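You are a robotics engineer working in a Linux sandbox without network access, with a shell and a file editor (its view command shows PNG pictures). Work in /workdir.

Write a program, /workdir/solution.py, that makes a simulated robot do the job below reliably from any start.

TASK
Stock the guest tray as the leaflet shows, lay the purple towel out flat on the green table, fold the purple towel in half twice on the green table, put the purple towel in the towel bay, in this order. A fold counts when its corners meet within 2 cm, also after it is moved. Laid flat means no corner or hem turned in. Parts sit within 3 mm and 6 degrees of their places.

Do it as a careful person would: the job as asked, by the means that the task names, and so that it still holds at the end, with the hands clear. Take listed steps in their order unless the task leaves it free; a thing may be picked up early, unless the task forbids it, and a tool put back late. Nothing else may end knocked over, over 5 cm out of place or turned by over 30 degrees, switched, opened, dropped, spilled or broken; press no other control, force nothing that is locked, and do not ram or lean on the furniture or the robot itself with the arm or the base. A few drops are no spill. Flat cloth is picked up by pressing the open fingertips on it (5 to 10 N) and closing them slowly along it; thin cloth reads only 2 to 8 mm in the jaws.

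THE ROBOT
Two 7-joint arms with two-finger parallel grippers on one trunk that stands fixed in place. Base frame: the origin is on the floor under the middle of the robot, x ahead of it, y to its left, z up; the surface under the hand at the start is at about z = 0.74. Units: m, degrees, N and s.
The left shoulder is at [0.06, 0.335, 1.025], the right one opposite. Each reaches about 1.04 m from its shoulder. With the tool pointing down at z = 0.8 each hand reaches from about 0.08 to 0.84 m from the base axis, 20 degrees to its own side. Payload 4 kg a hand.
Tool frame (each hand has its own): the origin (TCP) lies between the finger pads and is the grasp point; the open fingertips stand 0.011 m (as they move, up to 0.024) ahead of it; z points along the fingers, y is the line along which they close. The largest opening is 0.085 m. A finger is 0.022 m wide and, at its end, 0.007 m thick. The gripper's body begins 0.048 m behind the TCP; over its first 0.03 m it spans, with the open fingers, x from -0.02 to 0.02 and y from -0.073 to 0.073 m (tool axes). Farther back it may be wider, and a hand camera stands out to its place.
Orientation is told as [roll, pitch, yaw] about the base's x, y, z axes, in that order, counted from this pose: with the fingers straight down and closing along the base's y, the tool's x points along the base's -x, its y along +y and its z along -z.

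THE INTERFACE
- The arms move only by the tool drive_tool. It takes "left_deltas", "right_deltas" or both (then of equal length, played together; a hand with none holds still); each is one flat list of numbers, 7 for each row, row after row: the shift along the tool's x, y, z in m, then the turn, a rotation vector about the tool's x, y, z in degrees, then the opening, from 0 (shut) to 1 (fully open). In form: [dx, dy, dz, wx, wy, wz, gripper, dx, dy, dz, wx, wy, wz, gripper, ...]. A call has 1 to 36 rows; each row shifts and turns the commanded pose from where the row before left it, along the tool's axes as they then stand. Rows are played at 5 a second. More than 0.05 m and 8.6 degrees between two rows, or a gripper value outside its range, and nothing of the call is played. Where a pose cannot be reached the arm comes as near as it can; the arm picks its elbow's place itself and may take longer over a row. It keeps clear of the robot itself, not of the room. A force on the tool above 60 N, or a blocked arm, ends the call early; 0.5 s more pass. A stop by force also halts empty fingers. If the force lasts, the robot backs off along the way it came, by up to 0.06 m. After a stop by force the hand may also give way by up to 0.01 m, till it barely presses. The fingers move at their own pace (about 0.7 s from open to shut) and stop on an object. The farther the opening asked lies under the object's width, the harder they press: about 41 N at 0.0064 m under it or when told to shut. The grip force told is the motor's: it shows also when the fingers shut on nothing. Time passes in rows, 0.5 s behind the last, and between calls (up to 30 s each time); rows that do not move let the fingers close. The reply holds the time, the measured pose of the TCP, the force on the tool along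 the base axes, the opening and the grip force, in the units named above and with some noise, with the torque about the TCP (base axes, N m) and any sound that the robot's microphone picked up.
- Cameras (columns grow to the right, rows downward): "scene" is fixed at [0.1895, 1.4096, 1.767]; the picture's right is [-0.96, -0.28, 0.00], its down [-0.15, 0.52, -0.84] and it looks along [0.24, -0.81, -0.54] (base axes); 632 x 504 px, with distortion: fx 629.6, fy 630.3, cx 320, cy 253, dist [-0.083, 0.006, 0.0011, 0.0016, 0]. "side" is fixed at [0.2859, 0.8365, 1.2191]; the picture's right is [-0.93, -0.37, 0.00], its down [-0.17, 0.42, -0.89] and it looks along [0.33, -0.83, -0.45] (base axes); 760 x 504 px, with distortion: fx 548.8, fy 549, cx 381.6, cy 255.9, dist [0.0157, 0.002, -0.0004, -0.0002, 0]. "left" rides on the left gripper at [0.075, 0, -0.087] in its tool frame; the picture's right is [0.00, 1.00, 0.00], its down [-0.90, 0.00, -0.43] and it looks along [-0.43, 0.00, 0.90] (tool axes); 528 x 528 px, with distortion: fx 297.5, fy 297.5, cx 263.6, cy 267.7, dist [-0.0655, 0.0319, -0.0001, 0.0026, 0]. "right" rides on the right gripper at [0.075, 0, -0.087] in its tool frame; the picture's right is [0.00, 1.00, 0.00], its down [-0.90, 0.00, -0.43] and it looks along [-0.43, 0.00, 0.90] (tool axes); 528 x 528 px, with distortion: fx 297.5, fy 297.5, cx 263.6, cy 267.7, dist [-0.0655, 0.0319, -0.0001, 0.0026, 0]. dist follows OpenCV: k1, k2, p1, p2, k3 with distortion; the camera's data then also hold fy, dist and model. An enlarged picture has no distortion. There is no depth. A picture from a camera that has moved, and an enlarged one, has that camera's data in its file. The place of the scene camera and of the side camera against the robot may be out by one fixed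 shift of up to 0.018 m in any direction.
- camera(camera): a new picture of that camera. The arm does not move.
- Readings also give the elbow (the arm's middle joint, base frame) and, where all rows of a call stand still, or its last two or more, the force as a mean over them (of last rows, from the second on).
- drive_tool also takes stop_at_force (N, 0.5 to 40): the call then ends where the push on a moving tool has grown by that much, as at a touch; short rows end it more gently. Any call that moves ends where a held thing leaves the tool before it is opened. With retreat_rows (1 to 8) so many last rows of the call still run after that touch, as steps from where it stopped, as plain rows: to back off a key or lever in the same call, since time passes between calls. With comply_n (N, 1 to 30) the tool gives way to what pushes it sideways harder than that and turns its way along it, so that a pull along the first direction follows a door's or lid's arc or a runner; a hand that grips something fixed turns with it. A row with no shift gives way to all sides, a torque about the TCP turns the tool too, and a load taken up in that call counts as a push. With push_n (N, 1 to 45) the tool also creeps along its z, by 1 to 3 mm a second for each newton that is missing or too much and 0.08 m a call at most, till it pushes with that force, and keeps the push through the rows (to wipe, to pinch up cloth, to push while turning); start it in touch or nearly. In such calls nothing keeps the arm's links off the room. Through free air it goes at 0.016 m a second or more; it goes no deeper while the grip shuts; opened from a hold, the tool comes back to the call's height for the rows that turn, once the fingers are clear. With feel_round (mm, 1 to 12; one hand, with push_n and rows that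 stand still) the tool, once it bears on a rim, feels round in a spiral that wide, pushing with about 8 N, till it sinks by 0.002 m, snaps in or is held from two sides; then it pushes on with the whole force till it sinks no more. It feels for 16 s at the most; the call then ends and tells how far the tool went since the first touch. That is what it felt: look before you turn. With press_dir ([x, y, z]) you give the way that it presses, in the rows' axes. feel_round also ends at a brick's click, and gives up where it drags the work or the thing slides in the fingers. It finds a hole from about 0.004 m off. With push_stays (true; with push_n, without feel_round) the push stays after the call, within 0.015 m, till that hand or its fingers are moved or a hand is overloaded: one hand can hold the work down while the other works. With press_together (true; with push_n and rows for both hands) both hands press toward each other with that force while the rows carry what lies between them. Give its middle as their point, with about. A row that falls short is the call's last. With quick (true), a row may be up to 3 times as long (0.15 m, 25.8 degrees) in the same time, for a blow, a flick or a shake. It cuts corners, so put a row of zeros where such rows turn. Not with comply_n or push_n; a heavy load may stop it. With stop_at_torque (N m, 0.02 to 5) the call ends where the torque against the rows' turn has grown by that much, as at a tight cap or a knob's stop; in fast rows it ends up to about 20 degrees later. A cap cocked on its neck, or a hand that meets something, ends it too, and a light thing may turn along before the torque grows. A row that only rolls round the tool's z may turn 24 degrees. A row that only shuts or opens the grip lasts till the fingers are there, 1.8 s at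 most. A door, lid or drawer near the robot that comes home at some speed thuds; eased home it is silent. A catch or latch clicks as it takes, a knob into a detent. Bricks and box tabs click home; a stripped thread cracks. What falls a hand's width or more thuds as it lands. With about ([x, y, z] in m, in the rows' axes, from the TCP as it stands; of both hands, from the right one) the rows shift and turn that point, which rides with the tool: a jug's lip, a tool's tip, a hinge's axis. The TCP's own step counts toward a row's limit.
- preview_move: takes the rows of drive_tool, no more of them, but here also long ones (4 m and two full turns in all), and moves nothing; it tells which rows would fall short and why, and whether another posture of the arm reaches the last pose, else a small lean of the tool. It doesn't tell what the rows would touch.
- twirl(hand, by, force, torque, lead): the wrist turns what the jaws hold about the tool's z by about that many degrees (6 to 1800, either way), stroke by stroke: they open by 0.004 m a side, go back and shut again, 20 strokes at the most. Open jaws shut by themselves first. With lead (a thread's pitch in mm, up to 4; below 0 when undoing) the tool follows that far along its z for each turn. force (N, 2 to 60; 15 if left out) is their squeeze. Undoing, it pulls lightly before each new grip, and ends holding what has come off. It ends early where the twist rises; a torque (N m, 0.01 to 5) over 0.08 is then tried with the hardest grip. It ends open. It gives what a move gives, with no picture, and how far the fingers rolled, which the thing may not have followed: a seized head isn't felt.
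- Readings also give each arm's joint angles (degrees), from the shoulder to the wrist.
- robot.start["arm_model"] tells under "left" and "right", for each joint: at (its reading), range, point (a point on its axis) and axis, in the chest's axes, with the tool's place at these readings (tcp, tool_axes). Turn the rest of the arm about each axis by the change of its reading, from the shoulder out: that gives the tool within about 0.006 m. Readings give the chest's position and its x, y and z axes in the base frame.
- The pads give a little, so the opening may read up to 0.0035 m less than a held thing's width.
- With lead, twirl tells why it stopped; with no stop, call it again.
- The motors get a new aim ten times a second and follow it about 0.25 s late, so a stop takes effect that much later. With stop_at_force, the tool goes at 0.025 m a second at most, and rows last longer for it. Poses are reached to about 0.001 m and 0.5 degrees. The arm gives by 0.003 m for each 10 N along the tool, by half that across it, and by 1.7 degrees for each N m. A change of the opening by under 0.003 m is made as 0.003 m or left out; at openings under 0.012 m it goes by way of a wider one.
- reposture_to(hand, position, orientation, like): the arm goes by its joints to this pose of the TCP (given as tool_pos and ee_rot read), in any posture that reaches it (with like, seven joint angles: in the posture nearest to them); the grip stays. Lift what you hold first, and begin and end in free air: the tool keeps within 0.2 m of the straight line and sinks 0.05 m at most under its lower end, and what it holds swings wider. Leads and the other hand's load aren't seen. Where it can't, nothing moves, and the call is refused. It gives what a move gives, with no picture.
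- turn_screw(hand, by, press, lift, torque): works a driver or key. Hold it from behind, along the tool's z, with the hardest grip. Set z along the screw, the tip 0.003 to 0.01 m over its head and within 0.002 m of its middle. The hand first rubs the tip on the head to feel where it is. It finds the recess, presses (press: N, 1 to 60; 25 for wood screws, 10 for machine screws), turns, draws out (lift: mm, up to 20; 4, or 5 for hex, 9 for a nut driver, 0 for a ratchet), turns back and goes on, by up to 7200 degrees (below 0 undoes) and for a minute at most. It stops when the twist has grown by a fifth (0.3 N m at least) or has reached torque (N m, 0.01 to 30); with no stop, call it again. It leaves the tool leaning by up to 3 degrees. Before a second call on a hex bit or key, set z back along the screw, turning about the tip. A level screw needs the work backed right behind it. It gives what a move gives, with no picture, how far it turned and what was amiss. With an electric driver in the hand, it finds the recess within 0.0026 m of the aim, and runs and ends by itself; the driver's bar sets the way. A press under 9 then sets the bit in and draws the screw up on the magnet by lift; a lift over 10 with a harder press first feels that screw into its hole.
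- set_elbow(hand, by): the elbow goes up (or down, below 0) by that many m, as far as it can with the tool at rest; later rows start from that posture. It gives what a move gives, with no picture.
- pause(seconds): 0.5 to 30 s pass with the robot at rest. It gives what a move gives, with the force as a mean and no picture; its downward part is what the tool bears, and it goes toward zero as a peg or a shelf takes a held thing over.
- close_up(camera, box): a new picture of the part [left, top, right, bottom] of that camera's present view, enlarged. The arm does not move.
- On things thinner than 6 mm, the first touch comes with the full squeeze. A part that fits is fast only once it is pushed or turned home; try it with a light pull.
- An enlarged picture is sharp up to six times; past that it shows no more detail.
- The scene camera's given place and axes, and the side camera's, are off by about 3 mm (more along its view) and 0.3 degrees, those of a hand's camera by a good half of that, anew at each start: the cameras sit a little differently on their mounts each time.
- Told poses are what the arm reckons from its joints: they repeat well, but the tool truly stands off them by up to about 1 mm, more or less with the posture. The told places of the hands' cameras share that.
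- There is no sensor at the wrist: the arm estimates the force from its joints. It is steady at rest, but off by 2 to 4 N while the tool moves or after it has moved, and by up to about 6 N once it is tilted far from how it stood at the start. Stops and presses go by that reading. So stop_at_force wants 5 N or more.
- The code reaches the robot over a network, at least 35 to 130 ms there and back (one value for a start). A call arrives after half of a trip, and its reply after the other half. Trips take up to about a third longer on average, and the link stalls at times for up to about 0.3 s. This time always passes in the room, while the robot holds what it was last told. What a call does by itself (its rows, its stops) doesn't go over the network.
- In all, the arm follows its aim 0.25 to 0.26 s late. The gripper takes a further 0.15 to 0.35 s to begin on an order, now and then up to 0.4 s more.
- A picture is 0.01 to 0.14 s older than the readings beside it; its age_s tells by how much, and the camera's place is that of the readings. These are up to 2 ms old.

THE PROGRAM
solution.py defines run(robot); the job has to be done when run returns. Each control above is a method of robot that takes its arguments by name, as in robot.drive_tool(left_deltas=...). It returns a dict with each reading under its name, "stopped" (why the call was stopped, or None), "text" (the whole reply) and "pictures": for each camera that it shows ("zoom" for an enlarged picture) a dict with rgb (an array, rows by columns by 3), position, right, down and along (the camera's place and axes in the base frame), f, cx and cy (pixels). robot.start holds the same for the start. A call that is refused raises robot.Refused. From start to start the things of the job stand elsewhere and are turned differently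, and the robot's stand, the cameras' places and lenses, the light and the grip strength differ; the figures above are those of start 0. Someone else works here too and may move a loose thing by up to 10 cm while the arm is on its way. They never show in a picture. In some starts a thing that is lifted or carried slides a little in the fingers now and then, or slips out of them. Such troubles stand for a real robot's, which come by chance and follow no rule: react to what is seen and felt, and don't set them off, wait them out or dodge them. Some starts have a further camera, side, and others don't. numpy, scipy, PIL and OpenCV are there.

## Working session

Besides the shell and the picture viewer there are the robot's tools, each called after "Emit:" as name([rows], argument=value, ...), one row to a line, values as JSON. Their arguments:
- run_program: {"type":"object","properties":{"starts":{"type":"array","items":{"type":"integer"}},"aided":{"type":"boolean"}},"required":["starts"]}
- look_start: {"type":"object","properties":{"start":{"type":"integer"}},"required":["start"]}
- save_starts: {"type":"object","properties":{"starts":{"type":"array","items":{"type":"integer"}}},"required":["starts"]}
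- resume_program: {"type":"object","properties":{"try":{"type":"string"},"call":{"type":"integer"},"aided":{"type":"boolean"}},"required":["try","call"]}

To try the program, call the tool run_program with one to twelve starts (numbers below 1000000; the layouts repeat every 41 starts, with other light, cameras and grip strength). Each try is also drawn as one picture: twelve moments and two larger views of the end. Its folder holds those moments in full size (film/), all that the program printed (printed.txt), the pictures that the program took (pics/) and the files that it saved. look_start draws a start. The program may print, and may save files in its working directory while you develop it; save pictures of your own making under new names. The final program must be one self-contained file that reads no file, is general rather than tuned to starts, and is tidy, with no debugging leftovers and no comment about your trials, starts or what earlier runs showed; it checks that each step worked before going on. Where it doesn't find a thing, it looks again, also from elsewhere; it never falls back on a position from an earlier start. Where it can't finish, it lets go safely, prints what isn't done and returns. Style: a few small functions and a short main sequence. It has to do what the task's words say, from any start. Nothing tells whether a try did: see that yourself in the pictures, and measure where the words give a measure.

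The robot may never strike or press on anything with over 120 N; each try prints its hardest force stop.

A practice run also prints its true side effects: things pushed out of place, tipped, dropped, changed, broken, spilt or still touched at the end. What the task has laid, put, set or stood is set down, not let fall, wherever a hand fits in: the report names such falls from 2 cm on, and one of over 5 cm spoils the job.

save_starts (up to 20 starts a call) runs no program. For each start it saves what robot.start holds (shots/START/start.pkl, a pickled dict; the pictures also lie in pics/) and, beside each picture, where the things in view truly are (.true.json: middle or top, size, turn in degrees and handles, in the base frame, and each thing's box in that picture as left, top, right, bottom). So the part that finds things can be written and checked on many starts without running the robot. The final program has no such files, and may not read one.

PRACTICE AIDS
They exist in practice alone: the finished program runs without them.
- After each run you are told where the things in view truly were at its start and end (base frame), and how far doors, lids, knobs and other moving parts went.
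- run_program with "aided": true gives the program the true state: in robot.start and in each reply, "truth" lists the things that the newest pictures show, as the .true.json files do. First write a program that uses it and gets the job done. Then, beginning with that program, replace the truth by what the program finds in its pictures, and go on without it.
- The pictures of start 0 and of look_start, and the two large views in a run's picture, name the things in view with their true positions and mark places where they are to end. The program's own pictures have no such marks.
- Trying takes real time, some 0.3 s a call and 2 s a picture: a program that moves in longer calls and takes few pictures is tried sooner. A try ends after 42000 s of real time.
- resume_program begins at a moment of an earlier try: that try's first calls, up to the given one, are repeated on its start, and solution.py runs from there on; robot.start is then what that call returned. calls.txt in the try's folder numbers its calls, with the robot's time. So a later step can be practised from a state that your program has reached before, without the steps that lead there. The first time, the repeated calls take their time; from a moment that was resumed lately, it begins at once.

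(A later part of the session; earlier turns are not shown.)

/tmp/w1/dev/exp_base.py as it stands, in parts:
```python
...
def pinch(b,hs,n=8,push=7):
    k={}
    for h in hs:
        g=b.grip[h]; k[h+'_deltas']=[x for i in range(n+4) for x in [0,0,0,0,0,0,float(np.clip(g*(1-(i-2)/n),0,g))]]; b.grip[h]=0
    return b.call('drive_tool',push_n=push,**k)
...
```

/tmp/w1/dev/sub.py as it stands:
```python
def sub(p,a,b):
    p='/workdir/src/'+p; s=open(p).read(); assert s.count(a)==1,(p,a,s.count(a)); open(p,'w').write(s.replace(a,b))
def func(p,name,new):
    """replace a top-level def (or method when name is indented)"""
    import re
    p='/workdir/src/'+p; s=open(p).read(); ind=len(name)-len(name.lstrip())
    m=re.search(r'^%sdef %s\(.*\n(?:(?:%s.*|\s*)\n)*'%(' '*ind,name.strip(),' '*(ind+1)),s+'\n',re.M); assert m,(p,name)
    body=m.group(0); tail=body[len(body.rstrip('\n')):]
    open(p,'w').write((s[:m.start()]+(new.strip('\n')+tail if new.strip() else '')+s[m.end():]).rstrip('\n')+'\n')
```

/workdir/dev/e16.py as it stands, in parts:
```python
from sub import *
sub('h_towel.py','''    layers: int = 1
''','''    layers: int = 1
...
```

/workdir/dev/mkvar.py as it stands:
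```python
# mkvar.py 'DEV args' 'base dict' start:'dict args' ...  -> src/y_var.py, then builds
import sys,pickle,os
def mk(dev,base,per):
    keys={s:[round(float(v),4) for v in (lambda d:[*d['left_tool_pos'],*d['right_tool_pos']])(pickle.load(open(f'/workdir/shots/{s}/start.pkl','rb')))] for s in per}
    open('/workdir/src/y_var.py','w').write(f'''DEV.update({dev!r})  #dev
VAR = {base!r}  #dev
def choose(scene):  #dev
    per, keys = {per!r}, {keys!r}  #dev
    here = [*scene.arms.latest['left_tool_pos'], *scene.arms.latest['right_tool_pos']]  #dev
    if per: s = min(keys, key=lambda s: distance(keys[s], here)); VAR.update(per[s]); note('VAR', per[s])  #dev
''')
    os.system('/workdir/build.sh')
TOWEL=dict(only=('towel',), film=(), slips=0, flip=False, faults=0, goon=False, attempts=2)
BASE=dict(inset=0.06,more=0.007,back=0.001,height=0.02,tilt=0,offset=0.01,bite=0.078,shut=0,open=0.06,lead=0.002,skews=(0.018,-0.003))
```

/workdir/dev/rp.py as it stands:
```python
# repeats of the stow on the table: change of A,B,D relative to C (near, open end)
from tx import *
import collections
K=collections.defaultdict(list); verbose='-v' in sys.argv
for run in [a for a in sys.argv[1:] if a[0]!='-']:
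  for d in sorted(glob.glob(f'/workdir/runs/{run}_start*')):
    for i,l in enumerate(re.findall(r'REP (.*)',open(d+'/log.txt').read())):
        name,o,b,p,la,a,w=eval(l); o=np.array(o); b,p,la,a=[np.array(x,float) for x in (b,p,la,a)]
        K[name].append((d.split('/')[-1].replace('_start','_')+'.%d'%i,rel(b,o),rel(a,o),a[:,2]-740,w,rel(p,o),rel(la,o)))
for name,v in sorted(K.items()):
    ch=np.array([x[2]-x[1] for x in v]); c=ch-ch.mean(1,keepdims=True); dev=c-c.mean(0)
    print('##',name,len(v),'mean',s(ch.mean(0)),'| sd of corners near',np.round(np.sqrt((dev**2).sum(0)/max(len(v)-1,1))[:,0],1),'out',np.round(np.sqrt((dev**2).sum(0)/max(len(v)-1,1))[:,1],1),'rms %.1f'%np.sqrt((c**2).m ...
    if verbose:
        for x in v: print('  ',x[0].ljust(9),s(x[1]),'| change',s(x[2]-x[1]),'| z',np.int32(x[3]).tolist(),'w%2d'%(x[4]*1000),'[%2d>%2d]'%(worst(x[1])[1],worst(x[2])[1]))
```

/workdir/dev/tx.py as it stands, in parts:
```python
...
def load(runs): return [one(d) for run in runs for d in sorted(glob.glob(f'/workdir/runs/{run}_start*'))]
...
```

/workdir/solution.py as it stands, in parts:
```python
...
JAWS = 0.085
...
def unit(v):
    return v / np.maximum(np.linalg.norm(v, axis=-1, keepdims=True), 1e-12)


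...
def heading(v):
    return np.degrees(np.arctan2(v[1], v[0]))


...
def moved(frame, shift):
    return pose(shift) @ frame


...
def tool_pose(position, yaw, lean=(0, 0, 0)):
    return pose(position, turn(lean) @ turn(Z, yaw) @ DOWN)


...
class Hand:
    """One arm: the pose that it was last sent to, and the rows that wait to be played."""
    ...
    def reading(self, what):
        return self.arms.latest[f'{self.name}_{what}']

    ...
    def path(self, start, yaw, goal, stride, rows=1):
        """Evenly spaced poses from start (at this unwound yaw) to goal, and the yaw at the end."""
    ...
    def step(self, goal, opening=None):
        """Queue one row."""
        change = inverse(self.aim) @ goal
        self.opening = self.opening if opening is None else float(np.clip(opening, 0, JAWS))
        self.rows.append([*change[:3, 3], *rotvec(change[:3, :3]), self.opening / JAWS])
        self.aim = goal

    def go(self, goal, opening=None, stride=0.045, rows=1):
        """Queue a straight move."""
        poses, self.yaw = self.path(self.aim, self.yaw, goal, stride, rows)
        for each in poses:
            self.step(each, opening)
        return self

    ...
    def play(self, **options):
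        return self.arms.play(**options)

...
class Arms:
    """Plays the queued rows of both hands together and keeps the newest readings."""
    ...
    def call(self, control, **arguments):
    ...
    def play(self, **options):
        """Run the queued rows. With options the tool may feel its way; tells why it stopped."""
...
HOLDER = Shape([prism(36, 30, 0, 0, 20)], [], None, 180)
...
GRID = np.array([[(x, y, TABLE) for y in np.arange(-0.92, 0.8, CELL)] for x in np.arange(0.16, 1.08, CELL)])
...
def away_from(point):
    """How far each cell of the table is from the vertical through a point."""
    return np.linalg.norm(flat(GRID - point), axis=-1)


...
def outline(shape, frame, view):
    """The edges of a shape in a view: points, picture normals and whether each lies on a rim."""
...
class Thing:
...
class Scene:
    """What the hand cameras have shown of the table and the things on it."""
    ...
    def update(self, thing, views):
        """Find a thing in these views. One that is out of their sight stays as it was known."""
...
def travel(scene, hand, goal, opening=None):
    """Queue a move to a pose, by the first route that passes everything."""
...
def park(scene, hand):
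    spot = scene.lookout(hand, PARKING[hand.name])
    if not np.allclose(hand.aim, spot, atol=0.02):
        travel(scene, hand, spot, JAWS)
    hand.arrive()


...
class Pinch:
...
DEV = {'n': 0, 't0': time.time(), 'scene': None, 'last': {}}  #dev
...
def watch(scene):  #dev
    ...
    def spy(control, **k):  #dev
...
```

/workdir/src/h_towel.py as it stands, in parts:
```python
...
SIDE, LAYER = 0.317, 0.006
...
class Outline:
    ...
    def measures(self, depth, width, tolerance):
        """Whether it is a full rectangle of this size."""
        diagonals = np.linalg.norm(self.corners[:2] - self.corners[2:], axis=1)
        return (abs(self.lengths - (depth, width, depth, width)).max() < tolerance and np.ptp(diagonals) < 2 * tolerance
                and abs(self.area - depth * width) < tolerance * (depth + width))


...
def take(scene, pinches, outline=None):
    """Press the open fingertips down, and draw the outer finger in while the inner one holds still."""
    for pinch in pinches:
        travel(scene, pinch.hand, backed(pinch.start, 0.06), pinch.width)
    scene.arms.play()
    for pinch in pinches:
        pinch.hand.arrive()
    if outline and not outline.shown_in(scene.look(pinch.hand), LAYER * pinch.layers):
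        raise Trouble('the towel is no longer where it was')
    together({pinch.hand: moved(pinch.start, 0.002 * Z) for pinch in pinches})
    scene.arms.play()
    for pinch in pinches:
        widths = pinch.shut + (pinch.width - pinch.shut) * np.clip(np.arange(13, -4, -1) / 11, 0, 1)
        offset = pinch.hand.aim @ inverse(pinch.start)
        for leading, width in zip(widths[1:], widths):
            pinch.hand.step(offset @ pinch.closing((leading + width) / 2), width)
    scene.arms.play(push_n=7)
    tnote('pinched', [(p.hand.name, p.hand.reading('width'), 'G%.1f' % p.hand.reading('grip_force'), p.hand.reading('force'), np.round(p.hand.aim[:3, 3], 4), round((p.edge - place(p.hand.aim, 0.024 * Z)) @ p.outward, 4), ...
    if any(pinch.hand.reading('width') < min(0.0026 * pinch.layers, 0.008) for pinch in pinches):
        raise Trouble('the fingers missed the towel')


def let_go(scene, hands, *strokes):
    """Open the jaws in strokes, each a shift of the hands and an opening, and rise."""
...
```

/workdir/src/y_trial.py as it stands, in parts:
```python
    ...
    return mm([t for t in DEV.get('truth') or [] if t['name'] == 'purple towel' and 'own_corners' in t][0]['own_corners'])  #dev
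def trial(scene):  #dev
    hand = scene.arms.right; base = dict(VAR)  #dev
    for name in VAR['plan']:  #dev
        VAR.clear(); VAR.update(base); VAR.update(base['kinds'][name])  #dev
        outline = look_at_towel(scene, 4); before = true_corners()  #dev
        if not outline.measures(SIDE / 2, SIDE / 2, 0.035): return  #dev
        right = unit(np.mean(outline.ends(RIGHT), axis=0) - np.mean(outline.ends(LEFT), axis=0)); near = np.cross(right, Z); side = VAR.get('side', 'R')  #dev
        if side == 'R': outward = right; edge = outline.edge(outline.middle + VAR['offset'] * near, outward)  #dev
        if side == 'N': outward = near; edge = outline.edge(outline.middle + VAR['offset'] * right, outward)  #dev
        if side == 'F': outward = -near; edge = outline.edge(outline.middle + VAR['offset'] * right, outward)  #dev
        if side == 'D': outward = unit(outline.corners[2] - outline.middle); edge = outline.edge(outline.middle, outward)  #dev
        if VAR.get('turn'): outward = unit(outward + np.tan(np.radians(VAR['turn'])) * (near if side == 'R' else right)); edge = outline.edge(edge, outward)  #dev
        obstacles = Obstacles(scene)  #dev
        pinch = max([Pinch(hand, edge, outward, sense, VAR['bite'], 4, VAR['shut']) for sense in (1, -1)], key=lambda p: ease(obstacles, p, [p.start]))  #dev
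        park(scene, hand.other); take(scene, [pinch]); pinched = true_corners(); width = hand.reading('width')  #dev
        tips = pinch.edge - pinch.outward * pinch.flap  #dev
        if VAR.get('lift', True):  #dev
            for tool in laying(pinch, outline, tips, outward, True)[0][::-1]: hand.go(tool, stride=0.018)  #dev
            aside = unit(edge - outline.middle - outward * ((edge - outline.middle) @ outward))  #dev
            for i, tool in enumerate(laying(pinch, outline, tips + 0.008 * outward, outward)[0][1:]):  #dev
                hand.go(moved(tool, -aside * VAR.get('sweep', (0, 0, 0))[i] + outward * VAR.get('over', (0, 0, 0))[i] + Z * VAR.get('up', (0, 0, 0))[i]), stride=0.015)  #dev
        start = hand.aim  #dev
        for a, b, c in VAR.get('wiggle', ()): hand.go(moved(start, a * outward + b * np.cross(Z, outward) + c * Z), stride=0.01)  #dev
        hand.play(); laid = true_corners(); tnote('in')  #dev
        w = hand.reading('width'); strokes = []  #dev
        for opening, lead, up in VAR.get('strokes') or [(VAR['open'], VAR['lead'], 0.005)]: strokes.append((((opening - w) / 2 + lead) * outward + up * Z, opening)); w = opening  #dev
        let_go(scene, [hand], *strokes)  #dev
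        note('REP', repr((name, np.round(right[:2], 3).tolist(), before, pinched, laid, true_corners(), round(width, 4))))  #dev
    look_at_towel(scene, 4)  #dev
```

```bash
cd /workdir/dev && python3 tx.py 049 | cut -c1-98; python3 rp.py 049 -v; cat > rs.py <<'E'
# sheet of repeats: per start the look before the first repeat and the look after each
import glob,sys,re,cv2,numpy as np
rows=[]
for d in sorted(glob.glob(f'/workdir/runs/{sys.argv[1]}_start*')):
    ins=sorted(glob.glob(d+'/t*_in.jpg')); looks=sorted(glob.glob(d+'/t*_look.jpg')); names=[eval(l)[0] for l in re.findall(r'REP (.*)',open(d+'/log.txt').read())]
    if not ins: continue
    fs=[([l for l in looks if l<ins[0]][-1],d.split('start')[-1])]+[(([l for l in looks if l>f] or [f])[0],n) for f,n in zip(ins,names)]
    T=[]
    for f,n in fs:
        im=cv2.resize(cv2.imread(f)[80:320,80:320],(190,190),interpolation=cv2.INTER_AREA); cv2.putText(im,n,(2,12),0,0.45,(0,0,255),1); T.append(im)
    rows.append(T)
n=max(map(len,rows)); cv2.imwrite('/workdir/view/a.png',np.hstack([np.vstack(T+[T[0]*0]*(n-len(T))) for T in rows]))
E
python3 rs.py 049
```

```text
049_0   d1 T0 l1  AB,DC   2, 10   2,  2 | aim  -1, 14 | ABD   6, 10  -1,  4   4,  1 zB 23 [ 9 11] 
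049_2   d1 T0 l1  AB,DC   3, 12  -3, -2 | aim  -5,  9 | ABD   3,  3  -7,  4   1, -2 zB 23 [10 10] 
049_32  d2 T0 r1  AB,DC  -1, 14  -6, -5 | aim  -5,  5 | ABD  -2,  7  -6,  2  -2, -5 zB 25 [12 12] 
049_38  d2 T0 l1  AB,DC  -1, 12   2, -7 | aim  -2,  5 | ABD   1,  2  -4,  0   5, -7 zB 25 [ 9 11] 
049_4   d1 T0 l1  AB,DC   0, 14   2, -5 | aim   0,  6 | ABD   8, -1   5,  0   5, -5 zB 22 [ 7  8] 
049_5   d1 T0 l1  AB,DC   5, 14   3,  4 | aim  -3, 13 | ABD   7,  5  -3,  4   6,  4 zB 22 [10 10] 
049_8   d2 T0 l1  AB,DC  -1, 12   0, -1 | aim  -1,  6 | ABD   3, 10   1,  2   5,  1 zB 26 [ 9 10] 
## N30 3 mean  -4,  6  -3,  4  -3,  4 | sd of corners near [3.7 2.3 6.  1.5] out [0.8 3.8 3.1 1.6] rms 3.2
   049_0.1    -2, 12  -4,  7   2,  3 | change  -1,  6  -3,  5  -3,  2 | z [14, 26, 3, 8] w12 [11>17]
   049_32.3   -2,  6 -10,  5  -3, -7 | change   3,  2   5, -3   4,  2 | z [21, 40, 3, 20] w13 [14>12]
   049_4.0     8, -1   5,  0   5, -5 | change -15,  9 -12, 11  -9,  6 | z [11, 24, 3, 9] w12 [ 8>13]
## N42 4 mean  -5, -1  -4,  0  -9,  1 | sd of corners near [ 1.5  5.9  5.8 10.3] out [2.8 4.  4.7 4.5] rms 5.3
   049_0.0     5, 10  -1,  4   4,  1 | change  -5,  2  -2,  4  -1,  2 | z [12, 26, 3, 8] w12 [11>12]
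   049_2.0     3,  3  -7,  4   1, -2 | change -13, -6  -4, -6 -32,  6 | z [9, 26, 3, 12] w60 [10>31]
   049_32.2    3, -1   1, -5   2,-11 | change  -5,  7 -11, 10  -5,  4 | z [21, 37, 3, 20] w13 [11>14]
   049_8.0     3, 10   1,  2   5,  1 | change   2, -6   3, -7   2, -8 | z [12, 25, 3, 7] w11 [10>11]
## N50t 1 mean   9,  1  11,  3   9,  0 | sd of corners near [0. 0. 0. 0.] out [0. 0. 0. 0.] rms 3.1
   049_32.0   -2,  7  -6,  2  -2, -5 | change   9,  1  11,  3   9,  0 | z [24, 41, 3, 15] w10 [12>13]
## R28 2 mean   7,-10   9,-12   6, -4 | sd of corners near [4.1 2.3 7.9 1.5] out [1.5 2.2 7.2 3.5] rms 5.2
   049_0.2    -5, 17  -8, 11  -2,  6 | change  16,-16  17,-18  12,-11 | z [22, 35, 3, 14] w11 [17>12]
   049_5.0     7,  5  -3,  4   6,  4 | change  -1, -4   2, -5  -1,  4 | z [14, 23, 3, 8] w12 [10>10]
## R42s 1 mean  -3, -9  -3, -9  -3, -6 | sd of corners near [0. 0. 0. 0.] out [0. 0. 0. 0.] rms 2.9
   049_32.1    6,  9   5,  5   8, -4 | change  -3, -9  -3, -9  -3, -6 | z [19, 40, 3, 16] w11 [13>11]
## R50t 2 mean   1, -1   1,  1   1,  3 | sd of corners near [2.3 0.7 1.8 0.2] out [1.2 4.6 4.  1.7] rms 2.1
   049_38.0    1,  2  -4,  0   5, -7 | change  -2, -5   0, -5   0,  1 | z [13, 27, 3, 7] w11 [11> 9]
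   049_8.1     5,  4   4, -5   7, -7 | change   4,  2   2,  7   3,  4 | z [10, 24, 3, 5] w 9 [11>10]
```

View /workdir/view/a.png

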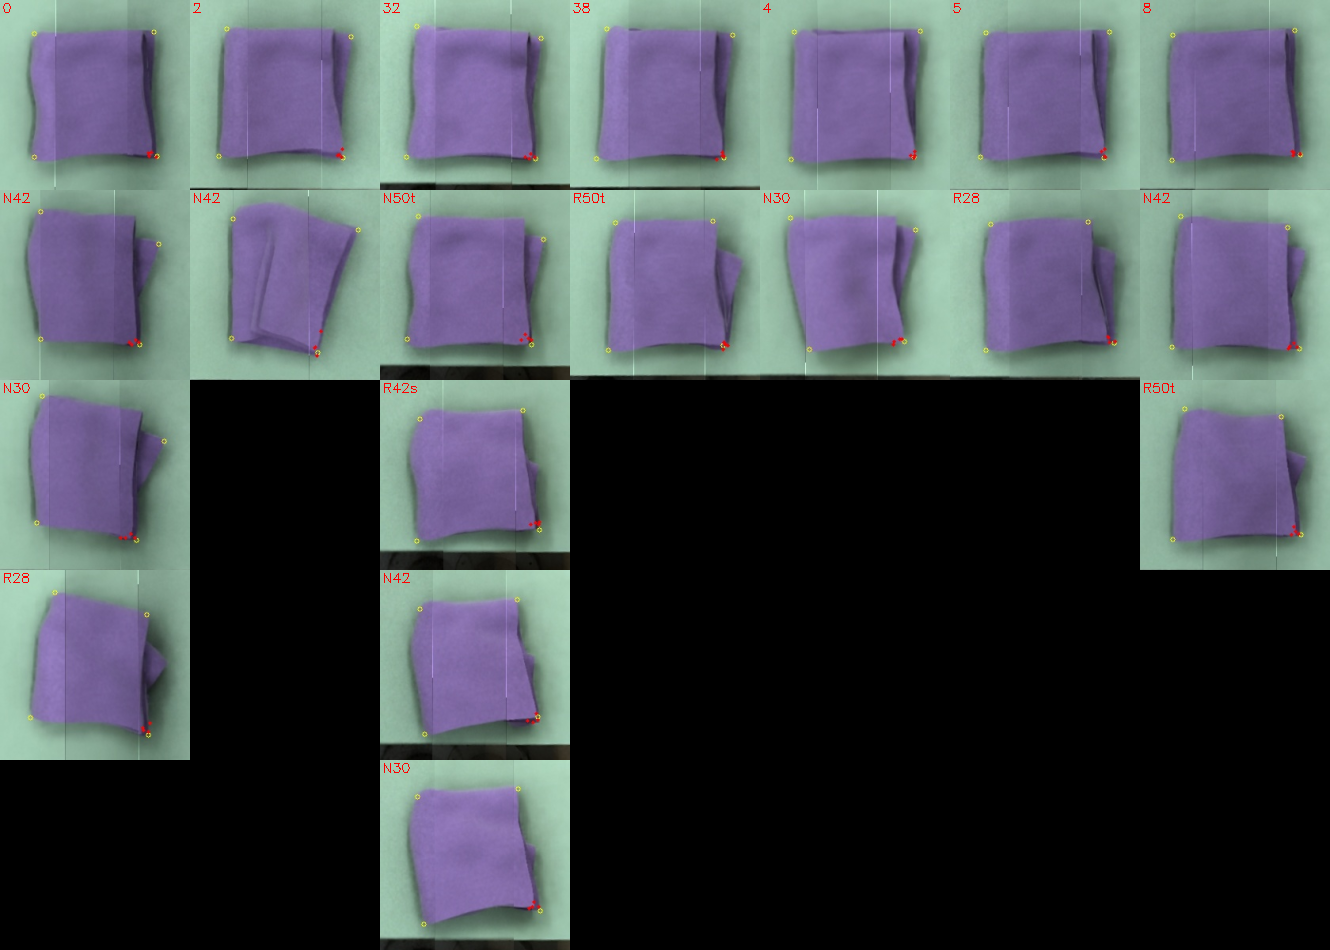

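```bash
cd /workdir
grep -E "TOWEL pinched.*'right', 0.0[3-6]" runs/04[89]_start*/log.txt | cut -c1-260; tail -22 runs/049_start2/calls.txt | cut -c1-200 | head -14; grep -n "def play" -A42 src/b_motion.py | sed -n 1,110p; grep -n TOWEL runs/049_start5/log.txt | cut -c1-60 | tail -9
```

```text
runs/048_start1/log.txt:[93 202 1159] TOWEL pinched [('right', 0.0517, 'G1.3', [-1.7, -2.8, 8.8], array([ 0.3258, -0.2144,  0.7669]), np.float64(0.042), [-1.6, 33.9, -20.6, 145.0, -21.6, -7.2, 154.7])]
runs/048_start6/log.txt:[63 128 677] TOWEL pinched [('right', 0.0578, 'G3.0', [-0.2, -0.4, 7.8], array([ 0.3333, -0.2129,  0.7672]), np.float64(0.0397), [12.8, 31.8, -7.0, 144.9, 6.7, -7.4, 107.1])]
runs/048_start6/log.txt:[94 204 1240] TOWEL pinched [('right', 0.0338, 'G1.9', [-1.1, -0.3, 9.2], array([ 0.3455, -0.1739,  0.7691]), np.float64(0.0601), [57.7, 34.8, 23.2, 145.2, 1.5, -12.5, 45.1])]
runs/049_start2/log.txt:[57 123 582] TOWEL pinched [('right', 0.0605, 'G0.4', [-1.7, -1.3, 1.9], array([ 0.332 , -0.2381,  0.7666]), np.float64(0.0293), [-19.7, 56.2, -68.2, 145.0, 96.9, 57.0, -36.0])]
46 103.1 s drive_tool
47 107.3 s drive_tool
48 110.8 s drive_tool
49 111.0 s camera
50 111.1 s camera
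51 112.6 s drive_tool
52 112.7 s camera
53 112.9 s camera
54 116.0 s drive_tool
55 119.2 s drive_tool
56 121.6 s drive_tool
57 122.8 s drive_tool
58 128.9 s drive_tool
59 129.1 s camera
104:    def play(self, **options):
105-        return self.arms.play(**options)
106-
107-    def arrive(self):
108-        """Run the queued rows, and raise the elbow again if it has sunk on the way."""
109-        self.play()
110-        sunk = self.shoulder[2] + self.wrist_and_elbow(self.aim)[1][2] - self.reading('elbow')[2]
111-        if sunk > 0.035:
112-            note('elbow', self.name, round(sunk, 3), self.reading('joint angles'))  #dev
113-            with suppress(Trouble):
114-                self.arms.call('set_elbow', hand=self.name, by=float(sunk))
115-            self.resume()
116-            note('   ->', self.reading('joint angles'))  #dev
117-
118-
119-class Arms:
120-    """Plays the queued rows of both hands together and keeps the newest readings."""
121-
122-    def __init__(self, robot):
123-        self.robot, self.latest = robot, robot.start
124-        self.left, self.right = self.hands = Hand(self, 'left', 1), Hand(self, 'right', -1)
125-
126-    def call(self, control, **arguments):
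127-        try:
128-            reply = getattr(self.robot, control)(**arguments)
129-        except self.robot.Refused as refusal:
130-            for hand in self.hands:
131-                hand.resume()
132-            raise Trouble(f'{control} was refused: {refusal}') from refusal
133-        self.latest = reply if 'left_tool_pos' in reply else self.latest
134-        return reply
135-
136:    def play(self, **options):
137-        """Run the queued rows. With options the tool may feel its way; tells why it stopped."""
138-        inject(self, options)  #dev
139-        movers = [hand for hand in self.hands if hand.rows]
140-        stopped = None
141-        while not stopped and any(hand.rows for hand in movers):
142-            count = min(36, max(len(hand.rows) for hand in movers))
143-            deltas = {}
144-            for hand in movers:
145-                rows = (hand.rows + [[0] * 6 + [hand.opening / JAWS]] * count)[:count]
146-                deltas[f'{hand.name}_deltas'] = [float(value) for row in rows for value in row]
147-                hand.rows = hand.rows[count:]
148-            stopped = self.call('drive_tool', **deltas, **options)['stopped']
149-        for hand in movers:
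150-            error = inverse(hand.aim) @ hand.measured()
151-            if not options and (np.linalg.norm(error[:3, 3]) > 0.012 or np.linalg.norm(rotvec(error[:3, :3])) > 5):
152-                stopped = stopped or f'the {hand.name} hand fell short'
153-            hand.resume()
154-        if stopped and 'force on the tool changed' not in stopped and 'feel_round' not in options: note('stopped:', stopped, [l for l in self.latest['text'].split('\n') if 'reach' in l])  #dev
155-        if stopped and not options:
156-            raise Trouble(stopped)
157-        return stopped
158-
30:[40 69 356] TOWEL look [[502, 83], [343, 74], [357, -225]
34:[45 80 409] TOWEL pinched [('left', 0.0072, 'G23.6', [-0.
36:[46 84 448] TOWEL turned 
38:[47 88 470] TOWEL let go 
40:[53 93 488] TOWEL look [[511, -74], [355, -67], [354, -22
42:[57 105 549] TOWEL pinched [('right', 0.012, 'G38.2', [1.
44:[59 110 632] TOWEL in 
46:[60 114 653] TOWEL let go 
49:[63 117 662] TOWEL look [[505, -80], [346, -73], [355, -2
```

```bash
cd /workdir/dev && ls ../runs/049_start5/*.pkl; sed -n 44,50p ../runs/049_start5/calls.txt; cat > mkres.py <<'E'
# solution.py for resume_program: restores a dumped scene and runs a body
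import pickle,base64,glob,zlib
from mkvar import *
def res(run,body,var,dev={}):
    mk(dict(TOWEL,**dev),var,{})
    s=pickle.load(open(sorted(glob.glob(f'/workdir/runs/{run}/s0*.pkl'))[0],'rb')); s.pop('all'); s.pop('latest')
    blob=base64.b64encode(zlib.compress(pickle.dumps(s))).decode()
    open('/workdir/solution.py','a').write('''
import base64,zlib
def run(robot):
    d=pickle.loads(zlib.decompress(base64.b64decode(%r)))
    arms=Arms.__new__(Arms); arms.robot=robot; arms.latest=robot.start if 'left_tool_pos' in robot.start else robot.pause(seconds=0.5)
    arms.left,arms.right=arms.hands=Hand(arms,'left',1),Hand(arms,'right',-1)
    scene=sc=Scene(arms); watch(sc)
    for t,(n,F,lost,seated) in zip([sc.tray,sc.board,sc.leaflet,*sc.parts],d['things']):
        t.frame,t.lost=F,lost
        if seated is not None: t.seated=seated
    sc.holders=[Thing('holder',HOLDER,F) for F in d['holders']]
    N=GRID.shape[0]*GRID.shape[1]; sc.table,sc.bare,sc.towel=[np.unpackbits(m)[:N].reshape(GRID.shape[:2])>0 for m in d['maps']]
    sc.mounts={h:d['mounts'][h.name] for h in sc.arms.hands}; sc.balances={h:d['balances'][h.name] for h in sc.arms.hands}
    sc.towel=away_from(arms.right.aim[:3,3]/2+arms.left.aim[:3,3]/2)<0.08
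    %s
''' % (blob,body))
E
python3 - <<'E'
import sys; sys.path.insert(0,'/workdir/dev')
from sub import *
sub('h_towel.py','''    if any(pinch.hand.reading('width') < min(0.0026 * pinch.layers, 0.008) for pinch in pinches):''','''    if not all(min(0.0026 * pinch.layers, 0.008) < pinch.hand.reading('width') < 0.012 + 0.003 * pinch.layers for pinch in pinches):''')
sub('y_trial.py','''        if not outline.measures(SIDE / 2, SIDE / 2, 0.035): return  #dev''','''        if not outline.measures(SIDE / 2, SIDE / 2, 0.06): return  #dev''')
sub('y_trial.py','''        park(scene, hand.other); take(scene, [pinch]); pinched''','''        park(scene, hand.other)  #dev
        if VAR.get('spy'):  #dev
            aim = outline.middle + 0.04 * right; spot = aim + VAR['spy'][0] * near + VAR['spy'][1] * right  #dev
            travel(scene, hand.other, tool_pose(spot + 0.12 * Z, heading(aim - spot) + 180, np.cross(Z, unit(spot - aim)) * 35), JAWS).play()  #dev
        take(scene, [pinch]); spy('pinched'); pinched''')
sub('y_trial.py','''def trial(scene):  #dev''','''def spy(tag):  #dev
    if VAR.get('spy'): DEV['scene'].arms.play(); cv2.imwrite('u%03d_%s.jpg' % (DEV['n'], tag), DEV['scene'].arms.call('camera', camera='left')['pictures']['left']['rgb'][..., 2::-1])  #dev
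def trial(scene):  #dev''')
sub('y_trial.py','''        let_go(scene, [hand], *strokes)  #dev
''','''        if VAR.get('slide'):  #dev
            opening, *way = VAR['slide']; start = hand.aim  #dev
            for k in (1, 2, 3, 4, 4): hand.step(start, hand.reading('width') + (opening - hand.reading('width')) * k / 4)  #dev
            for out, up in way: hand.go(moved(start, out * outward + up * Z), stride=0.008)  #dev
            strokes = []  #dev
        let_go(scene, [hand], *strokes)  #dev
''')
from mkvar import *
BASE.update(inset=0.06,more=0.005,back=0.002,skews=(0.016,-0.001),bite=0.07,offset=0.015)
BASE['kinds']=dict(t45s=dict(tilt=-45,height=0.025,slide=(0.03,(0.06,0.025))),t45o=dict(tilt=-45,height=0.025),t30=dict(tilt=-30,height=0.025),t45n=dict(tilt=-45,height=0.025,offset=0.035,bite=0.06,slide=(0.03,(0.05,0.02))),t30s=dict(tilt=-30,height=0.02,slide=(0.035,(0.06,0.025))))
plans=[['t45s','t45o','t30','t30s','t45s'],['t45o','t30','t45s','t30s','t45o'],['t30','t45s','t45o','t30s','t45n'],['t45n','t45s','t30','t45o','t30s'],['t30s','t45o','t45s','t30','t45n'],['t45s','t30s','t45o','t30','t45n'],['t45o','t45s','t30s','t30','t45n']]
mk(dict(TOWEL, own=('in',),trial=True), BASE, {s:dict(plan=plans[i],inset=[0.06,0.068][i%2],more=[0.006,0.008][i%2]) for i,s in enumerate([0,4,5,8,14,21,2])})
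E
```

```text
../runs/049_start5/s014.pkl
../runs/049_start5/w017.pkl
../runs/049_start5/w028.pkl
../runs/049_start5/w040.pkl
../runs/049_start5/w053.pkl
../runs/049_start5/w063.pkl
44 76.2 s drive_tool
45 80.0 s drive_tool
46 84.0 s drive_tool
47 88.1 s drive_tool
48 91.6 s drive_tool
49 91.7 s camera
50 91.8 s camera
2091 solution.py
```

Emit:
run_program(starts=[0,4,5,8,14,21,2], aided=true)

```text
start 0: the program ran to its end; ended at 241 s after 111 calls; force stops 0; side effects: none; picture: runs/050_start0/film.png
truly, at the start (base frame, m): guest tray middle [0.596, -0.404, 0.753], turned 20.0 degrees; green rinsing cup middle [0.565, 0.404, 0.784], turned -92.0 degrees; green cup lid middle [0.408, 0.394, 0.761], turned 3.0 degrees; shampoo bottle middle [0.641, 0.286, 0.79], turned -92.0 degrees; body wash bottle middle [0.571, 0.289, 0.79], turned -92.0 degrees; white soap dish middle [0.366, 0.254, 0.755], turned 50.0 degrees; yellow soap bar middle [0.492, 0.306, 0.759], turned -92.0 degrees; toothbrush box middle [0.651, 0.421, 0.827], turned -92.0 degrees; toothbrush box middle [0.649, 0.361, 0.827], turned -92.0 degrees; purple towel middle [0.604, 0.005, 0.754], its own corners [[0.731, 0.129, 0.743], [0.484, 0.175, 0.744], [0.489, -0.117, 0.743], [0.687, -0.168, 0.758]], 62% lying open; green table top [0.72, 0.0, 0.74], turned -90.0 degrees; towel bay top [0.619, -0.47, 0.745], turned 20.0 degrees; grey parts board middle [0.529, 0.35, 0.753], turned -92.0 degrees; leaflet middle [0.874, 0.087, 0.873], turned -105.0 degrees
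truly, at the end (base frame, m): guest tray middle [0.596, -0.404, 0.753], turned 20.0 degrees; green rinsing cup middle [0.565, 0.404, 0.784], turned -92.0 degrees; green cup lid middle [0.408, 0.394, 0.761], turned 3.0 degrees; shampoo bottle middle [0.641, 0.286, 0.79], turned -92.0 degrees; body wash bottle middle [0.571, 0.289, 0.79], turned -92.0 degrees; white soap dish middle [0.366, 0.254, 0.755], turned 50.0 degrees; yellow soap bar middle [0.492, 0.306, 0.759], turned -92.0 degrees; toothbrush box middle [0.651, 0.421, 0.827], turned -92.0 degrees; toothbrush box middle [0.649, 0.361, 0.827], turned -92.0 degrees; purple towel middle [0.416, -0.255, 0.764], its own corners [[0.344, -0.228, 0.772], [0.341, -0.224, 0.759], [0.338, -0.311, 0.772], [0.365, -0.328, 0.765]], 24% lying open; green table top [0.72, 0.0, 0.74], turned -90.0 degrees; towel bay top [0.619, -0.47, 0.745], turned 20.0 degrees; grey parts board middle [0.529, 0.35, 0.753], turned -92.0 degrees

start 4: the program ran to its end; ended at 227 s after 108 calls; force stops 0; side effects: none; picture: runs/050_start4/film.png
truly, at the start (base frame, m): guest tray middle [0.621, -0.445, 0.753], turned -69.0 degrees; green rinsing cup middle [0.562, 0.339, 0.784], turned -90.0 degrees; green cup lid middle [0.472, 0.338, 0.761], turned -90.0 degrees; shampoo bottle middle [0.642, 0.224, 0.79], turned -90.0 degrees; body wash bottle middle [0.572, 0.224, 0.79], turned -90.0 degrees; white soap dish middle [0.364, 0.195, 0.754], turned -160.0 degrees; yellow soap bar middle [0.492, 0.238, 0.759], turned -90.0 degrees; toothbrush box middle [0.647, 0.359, 0.827], turned -90.0 degrees; toothbrush box middle [0.647, 0.299, 0.827], turned -90.0 degrees; purple towel middle [0.604, -0.063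, 0.754], its own corners [[0.746, 0.042, 0.743], [0.507, 0.121, 0.744], [0.474, -0.17, 0.743], [0.664, -0.246, 0.758]], 63% lying open; green table top [0.72, -0.05, 0.74], turned -90.0 degrees; towel bay top [0.556, -0.47, 0.745], turned -69.0 degrees; grey parts board middle [0.527, 0.283, 0.753], turned -90.0 degrees
truly, at the end (base frame, m): guest tray middle [0.621, -0.445, 0.753], turned -69.0 degrees; green rinsing cup middle [0.562, 0.339, 0.784], turned -90.0 degrees; green cup lid middle [0.472, 0.338, 0.761], turned -90.0 degrees; shampoo bottle middle [0.642, 0.224, 0.79], turned -90.0 degrees; body wash bottle middle [0.572, 0.224, 0.79], turned -90.0 degrees; white soap dish middle [0.364, 0.195, 0.754], turned -160.0 degrees; yellow soap bar middle [0.492, 0.238, 0.759], turned -90.0 degrees; toothbrush box middle [0.647, 0.359, 0.827], turned -90.0 degrees; toothbrush box middle [0.647, 0.299, 0.827], turned -90.0 degrees; purple towel middle [0.414, -0.227, 0.755], its own corners [[0.342, -0.308, 0.751], [0.342, -0.303, 0.759], [0.352, -0.306, 0.743], [0.355, -0.316, 0.748]], 25% lying open; green table top [0.72, -0.05, 0.74], turned -90.0 degrees; towel bay top [0.556, -0.47, 0.745], turned -69.0 degrees; grey parts board middle [0.527, 0.283, 0.753], turned -90.0 degrees

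start 5: the program ran to its end; ended at 206 s after 99 calls; force stops 0; side effects: none; picture: runs/050_start5/film.png
truly, at the start (base frame, m): guest tray middle [0.642, -0.515, 0.753], turned 14.0 degrees; green rinsing cup middle [0.568, 0.348, 0.784], turned -94.0 degrees; green cup lid middle [0.478, 0.355, 0.761], turned -94.0 degrees; shampoo bottle middle [0.639, 0.227, 0.79], turned -94.0 degrees; body wash bottle middle [0.569, 0.233, 0.79], turned -94.0 degrees; white soap dish middle [0.376, 0.197, 0.755], turned 112.0 degrees; yellow soap bar middle [0.491, 0.253, 0.759], turned -94.0 degrees; toothbrush box middle [0.654, 0.362, 0.827], turned -94.0 degrees; toothbrush box middle [0.65, 0.302, 0.827], turned -94.0 degrees; purple towel middle [0.581, -0.08, 0.754], its own corners [[0.712, 0.039, 0.743], [0.466, 0.093, 0.744], [0.463, -0.199, 0.743], [0.659, -0.255, 0.758]], 63% lying open; green table top [0.72, -0.05, 0.74], turned -90.0 degrees; towel bay top [0.659, -0.583, 0.745], turned 14.0 degrees; grey parts board middle [0.529, 0.296, 0.753], turned -94.0 degrees
truly, at the end (base frame, m): guest tray middle [0.642, -0.515, 0.753], turned 14.0 degrees; green rinsing cup middle [0.568, 0.348, 0.784], turned -94.0 degrees; green cup lid middle [0.478, 0.355, 0.761], turned -94.0 degrees; shampoo bottle middle [0.639, 0.227, 0.79], turned -94.0 degrees; body wash bottle middle [0.569, 0.233, 0.79], turned -94.0 degrees; white soap dish middle [0.376, 0.197, 0.755], turned 112.0 degrees; yellow soap bar middle [0.491, 0.253, 0.759], turned -94.0 degrees; toothbrush box middle [0.654, 0.362, 0.827], turned -94.0 degrees; toothbrush box middle [0.65, 0.302, 0.827], turned -94.0 degrees; purple towel middle [0.41, -0.286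, 0.755], its own corners [[0.357, -0.352, 0.781], [0.354, -0.172, 0.743], [0.34, -0.348, 0.751], [0.357, -0.384, 0.743]], 32% lying open; green table top [0.72, -0.05, 0.74], turned -90.0 degrees; towel bay top [0.659, -0.583, 0.745], turned 14.0 degrees; grey parts board middle [0.529, 0.296, 0.753], turned -94.0 degrees
truly, parts that move: brown carton front bottom flap turns from 90 (shut) to 0 (open) degrees: 0 at the start, 0 to 0 on the way, 0 at the end

start 8: the program ran to its end; ended at 229 s after 106 calls; force stops 0; side effects: none; picture: runs/050_start8/film.png
truly, at the start (base frame, m): guest tray middle [0.616, -0.453, 0.753], turned -64.0 degrees; green rinsing cup middle [0.541, 0.354, 0.784], turned -84.0 degrees; green cup lid middle [0.364, 0.344, 0.761], turned -94.0 degrees; shampoo bottle middle [0.634, 0.249, 0.79], turned -84.0 degrees; body wash bottle middle [0.564, 0.241, 0.79], turned -84.0 degrees; white soap dish middle [0.398, 0.264, 0.756], turned -7.0 degrees; yellow soap bar middle [0.483, 0.247, 0.759], turned -84.0 degrees; toothbrush box middle [0.624, 0.384, 0.827], turned -84.0 degrees; toothbrush box middle [0.63, 0.324, 0.827], turned -84.0 degrees; purple towel middle [0.608, -0.024, 0.754], its own corners [[0.738, 0.095, 0.743], [0.493, 0.149, 0.744], [0.49, -0.143, 0.743], [0.687, -0.199, 0.758]], 63% lying open; green table top [0.72, -0.05, 0.74], turned -90.0 degrees; towel bay top [0.553, -0.484, 0.745], turned -64.0 degrees; grey parts board middle [0.513, 0.296, 0.753], turned -84.0 degrees; leaflet middle [0.855, 0.059, 0.873], turned -105.0 degrees
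truly, at the end (base frame, m): guest tray middle [0.616, -0.453, 0.753], turned -64.0 degrees; green rinsing cup middle [0.541, 0.354, 0.784], turned -84.0 degrees; green cup lid middle [0.364, 0.344, 0.761], turned -94.0 degrees; shampoo bottle middle [0.634, 0.249, 0.79], turned -84.0 degrees; body wash bottle middle [0.564, 0.241, 0.79], turned -84.0 degrees; white soap dish middle [0.398, 0.264, 0.756], turned -7.0 degrees; yellow soap bar middle [0.483, 0.247, 0.759], turned -84.0 degrees; toothbrush box middle [0.624, 0.384, 0.827], turned -84.0 degrees; toothbrush box middle [0.63, 0.324, 0.827], turned -84.0 degrees; purple towel middle [0.442, -0.203, 0.755], its own corners [[0.383, -0.296, 0.753], [0.383, -0.29, 0.76], [0.388, -0.289, 0.743], [0.389, -0.3, 0.748]], 26% lying open; green table top [0.72, -0.05, 0.74], turned -90.0 degrees; towel bay top [0.553, -0.484, 0.745], turned -64.0 degrees; grey parts board middle [0.513, 0.296, 0.753], turned -84.0 degrees

start 14: the program ran to its end; ended at 245 s after 105 calls; force stops 0; side effects: none; picture: runs/050_start14/film.png
truly, at the start (base frame, m): guest tray middle [0.658, -0.42, 0.753], turned -7.0 degrees; green rinsing cup middle [0.596, 0.429, 0.784], turned -94.0 degrees; green cup lid middle [0.506, 0.435, 0.761], turned -94.0 degrees; shampoo bottle middle [0.423, 0.468, 0.79], turned -126.0 degrees; body wash bottle middle [0.597, 0.313, 0.79], turned -94.0 degrees; white soap dish middle [0.412, 0.344, 0.756], turned -172.0 degrees; yellow soap bar middle [0.518, 0.334, 0.759], turned -94.0 degrees; toothbrush box middle [0.682, 0.442, 0.827], turned -94.0 degrees; toothbrush box middle [0.677, 0.382, 0.827], turned -94.0 degrees; purple towel middle [0.626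, 0.077, 0.754], its own corners [[0.759, 0.194, 0.743], [0.515, 0.253, 0.744], [0.505, -0.039, 0.743], [0.7, -0.099, 0.758]], 63% lying open; green table top [0.77, 0.05, 0.74], turned -90.0 degrees; towel bay top [0.649, -0.489, 0.745], turned -7.0 degrees; grey parts board middle [0.557, 0.376, 0.753], turned -94.0 degrees
truly, at the end (base frame, m): guest tray middle [0.658, -0.42, 0.753], turned -7.0 degrees; green rinsing cup middle [0.596, 0.429, 0.784], turned -94.0 degrees; green cup lid middle [0.506, 0.435, 0.761], turned -94.0 degrees; shampoo bottle middle [0.423, 0.468, 0.79], turned -126.0 degrees; body wash bottle middle [0.597, 0.313, 0.79], turned -94.0 degrees; white soap dish middle [0.412, 0.344, 0.756], turned -172.0 degrees; yellow soap bar middle [0.518, 0.334, 0.759], turned -94.0 degrees; toothbrush box middle [0.682, 0.442, 0.827], turned -94.0 degrees; toothbrush box middle [0.677, 0.382, 0.827], turned -94.0 degrees; purple towel middle [0.491, -0.162, 0.755], its own corners [[0.462, -0.267, 0.753], [0.458, -0.263, 0.76], [0.447, -0.262, 0.743], [0.471, -0.268, 0.744]], 27% lying open; green table top [0.77, 0.05, 0.74], turned -90.0 degrees; towel bay top [0.649, -0.489, 0.745], turned -7.0 degrees; grey parts board middle [0.557, 0.376, 0.753], turned -94.0 degrees
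truly, parts that move: brown carton back bottom flap turns from 90 (shut) to 0 (open) degrees: 0 at the start, 0 to 0 on the way, 0 at the end; brown carton front bottom flap turns from 90 (shut) to 0 (open) degrees: 0 at the start, 0 to 0 on the way, 0 at the end; brown carton left bottom flap turns from 90 (shut) to 0 (open) degrees: 0 at the start, 0 to 0 on the way, 0 at the end

start 21: the program ran to its end; ended at 233 s after 105 calls; force stops 0; side effects: none; picture: runs/050_start21/film.png
truly, at the start (base frame, m): guest tray middle [0.656, -0.427, 0.753], turned -40.0 degrees; green rinsing cup middle [0.609, 0.399, 0.784], turned -94.0 degrees; green cup lid middle [0.519, 0.405, 0.761], turned -94.0 degrees; shampoo bottle middle [0.441, 0.27, 0.79], turned 14.0 degrees; body wash bottle middle [0.454, 0.411, 0.79], turned 168.0 degrees; white soap dish middle [0.404, 0.348, 0.754], turned 180.0 degrees; yellow soap bar middle [0.533, 0.304, 0.759], turned -94.0 degrees; toothbrush box middle [0.695, 0.414, 0.827], turned -94.0 degrees; toothbrush box middle [0.692, 0.354, 0.827], turned -94.0 degrees; purple towel middle [0.626, 0.025, 0.754], its own corners [[0.754, 0.147, 0.743], [0.508, 0.196, 0.744], [0.51, -0.095, 0.743], [0.707, -0.148, 0.758]], 63% lying open; green table top [0.77, 0.0, 0.74], turned -90.0 degrees; towel bay top [0.611, -0.48, 0.745], turned -40.0 degrees; grey parts board middle [0.571, 0.346, 0.753], turned -94.0 degrees
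truly, at the end (base frame, m): guest tray middle [0.656, -0.427, 0.753], turned -40.0 degrees; green rinsing cup middle [0.609, 0.399, 0.784], turned -94.0 degrees; green cup lid middle [0.519, 0.405, 0.761], turned -94.0 degrees; shampoo bottle middle [0.441, 0.27, 0.79], turned 14.0 degrees; body wash bottle middle [0.454, 0.411, 0.79], turned 168.0 degrees; white soap dish middle [0.404, 0.348, 0.754], turned 180.0 degrees; yellow soap bar middle [0.533, 0.304, 0.759], turned -94.0 degrees; toothbrush box middle [0.695, 0.414, 0.827], turned -94.0 degrees; toothbrush box middle [0.692, 0.354, 0.827], turned -94.0 degrees; purple towel middle [0.448, -0.2, 0.755], its own corners [[0.42, -0.306, 0.743], [0.393, -0.294, 0.744], [0.38, -0.272, 0.743], [0.446, -0.307, 0.743]], 29% lying open; green table top [0.77, 0.0, 0.74], turned -90.0 degrees; towel bay top [0.611, -0.48, 0.745], turned -40.0 degrees; grey parts board middle [0.571, 0.346, 0.753], turned -94.0 degrees
truly, parts that move: brown carton front bottom flap turns from 90 (shut) to 0 (open) degrees: 0 at the start, 0 to 0 on the way, 0 at the end

start 2: the program ran to its end; ended at 289 s after 117 calls; force stops 0; side effects: none; picture: runs/050_start2/film.png
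truly, at the start (base frame, m): guest tray middle [0.523, -0.495, 0.753], turned -97.0 degrees; green rinsing cup middle [0.317, 0.295, 0.784], turned -155.0 degrees; green cup lid middle [0.405, 0.251, 0.761], turned -93.0 degrees; shampoo bottle middle [0.569, 0.128, 0.79], turned -93.0 degrees; body wash bottle middle [0.499, 0.132, 0.79], turned -93.0 degrees; white soap dish middle [0.34, 0.154, 0.756], turned -93.0 degrees; yellow soap bar middle [0.42, 0.15, 0.759], turned -93.0 degrees; toothbrush box middle [0.58, 0.263, 0.827], turned -93.0 degrees; toothbrush box middle [0.578, 0.203, 0.827], turned -93.0 degrees; purple towel middle [0.531, -0.154, 0.754], its own corners [[0.681, -0.061, 0.743], [0.449, 0.036, 0.744], [0.393, -0.25, 0.743], [0.577, -0.341, 0.758]], 63% lying open; green table top [0.67, -0.15, 0.74], turned -90.0 degrees; towel bay top [0.453, -0.487, 0.745], turned -97.0 degrees; grey parts board middle [0.457, 0.194, 0.753], turned -93.0 degrees
truly, at the end (base frame, m): guest tray middle [0.523, -0.495, 0.753], turned -97.0 degrees; green rinsing cup middle [0.317, 0.295, 0.784], turned -155.0 degrees; green cup lid middle [0.405, 0.251, 0.761], turned -93.0 degrees; shampoo bottle middle [0.569, 0.128, 0.79], turned -93.0 degrees; body wash bottle middle [0.499, 0.132, 0.79], turned -93.0 degrees; white soap dish middle [0.34, 0.154, 0.756], turned -93.0 degrees; yellow soap bar middle [0.42, 0.15, 0.759], turned -93.0 degrees; toothbrush box middle [0.58, 0.263, 0.827], turned -93.0 degrees; toothbrush box middle [0.578, 0.203, 0.827], turned -93.0 degrees; purple towel middle [0.369, -0.286, 0.756], its own corners [[0.338, -0.385, 0.77], [0.331, -0.382, 0.776], [0.325, -0.385, 0.743], [0.335, -0.391, 0.761]], 27% lying open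; green table top [0.67, -0.15, 0.74], turned -90.0 degrees; towel bay top [0.453, -0.487, 0.745], turned -97.0 degrees; grey parts board middle [0.457, 0.194, 0.753], turned -93.0 degrees
```

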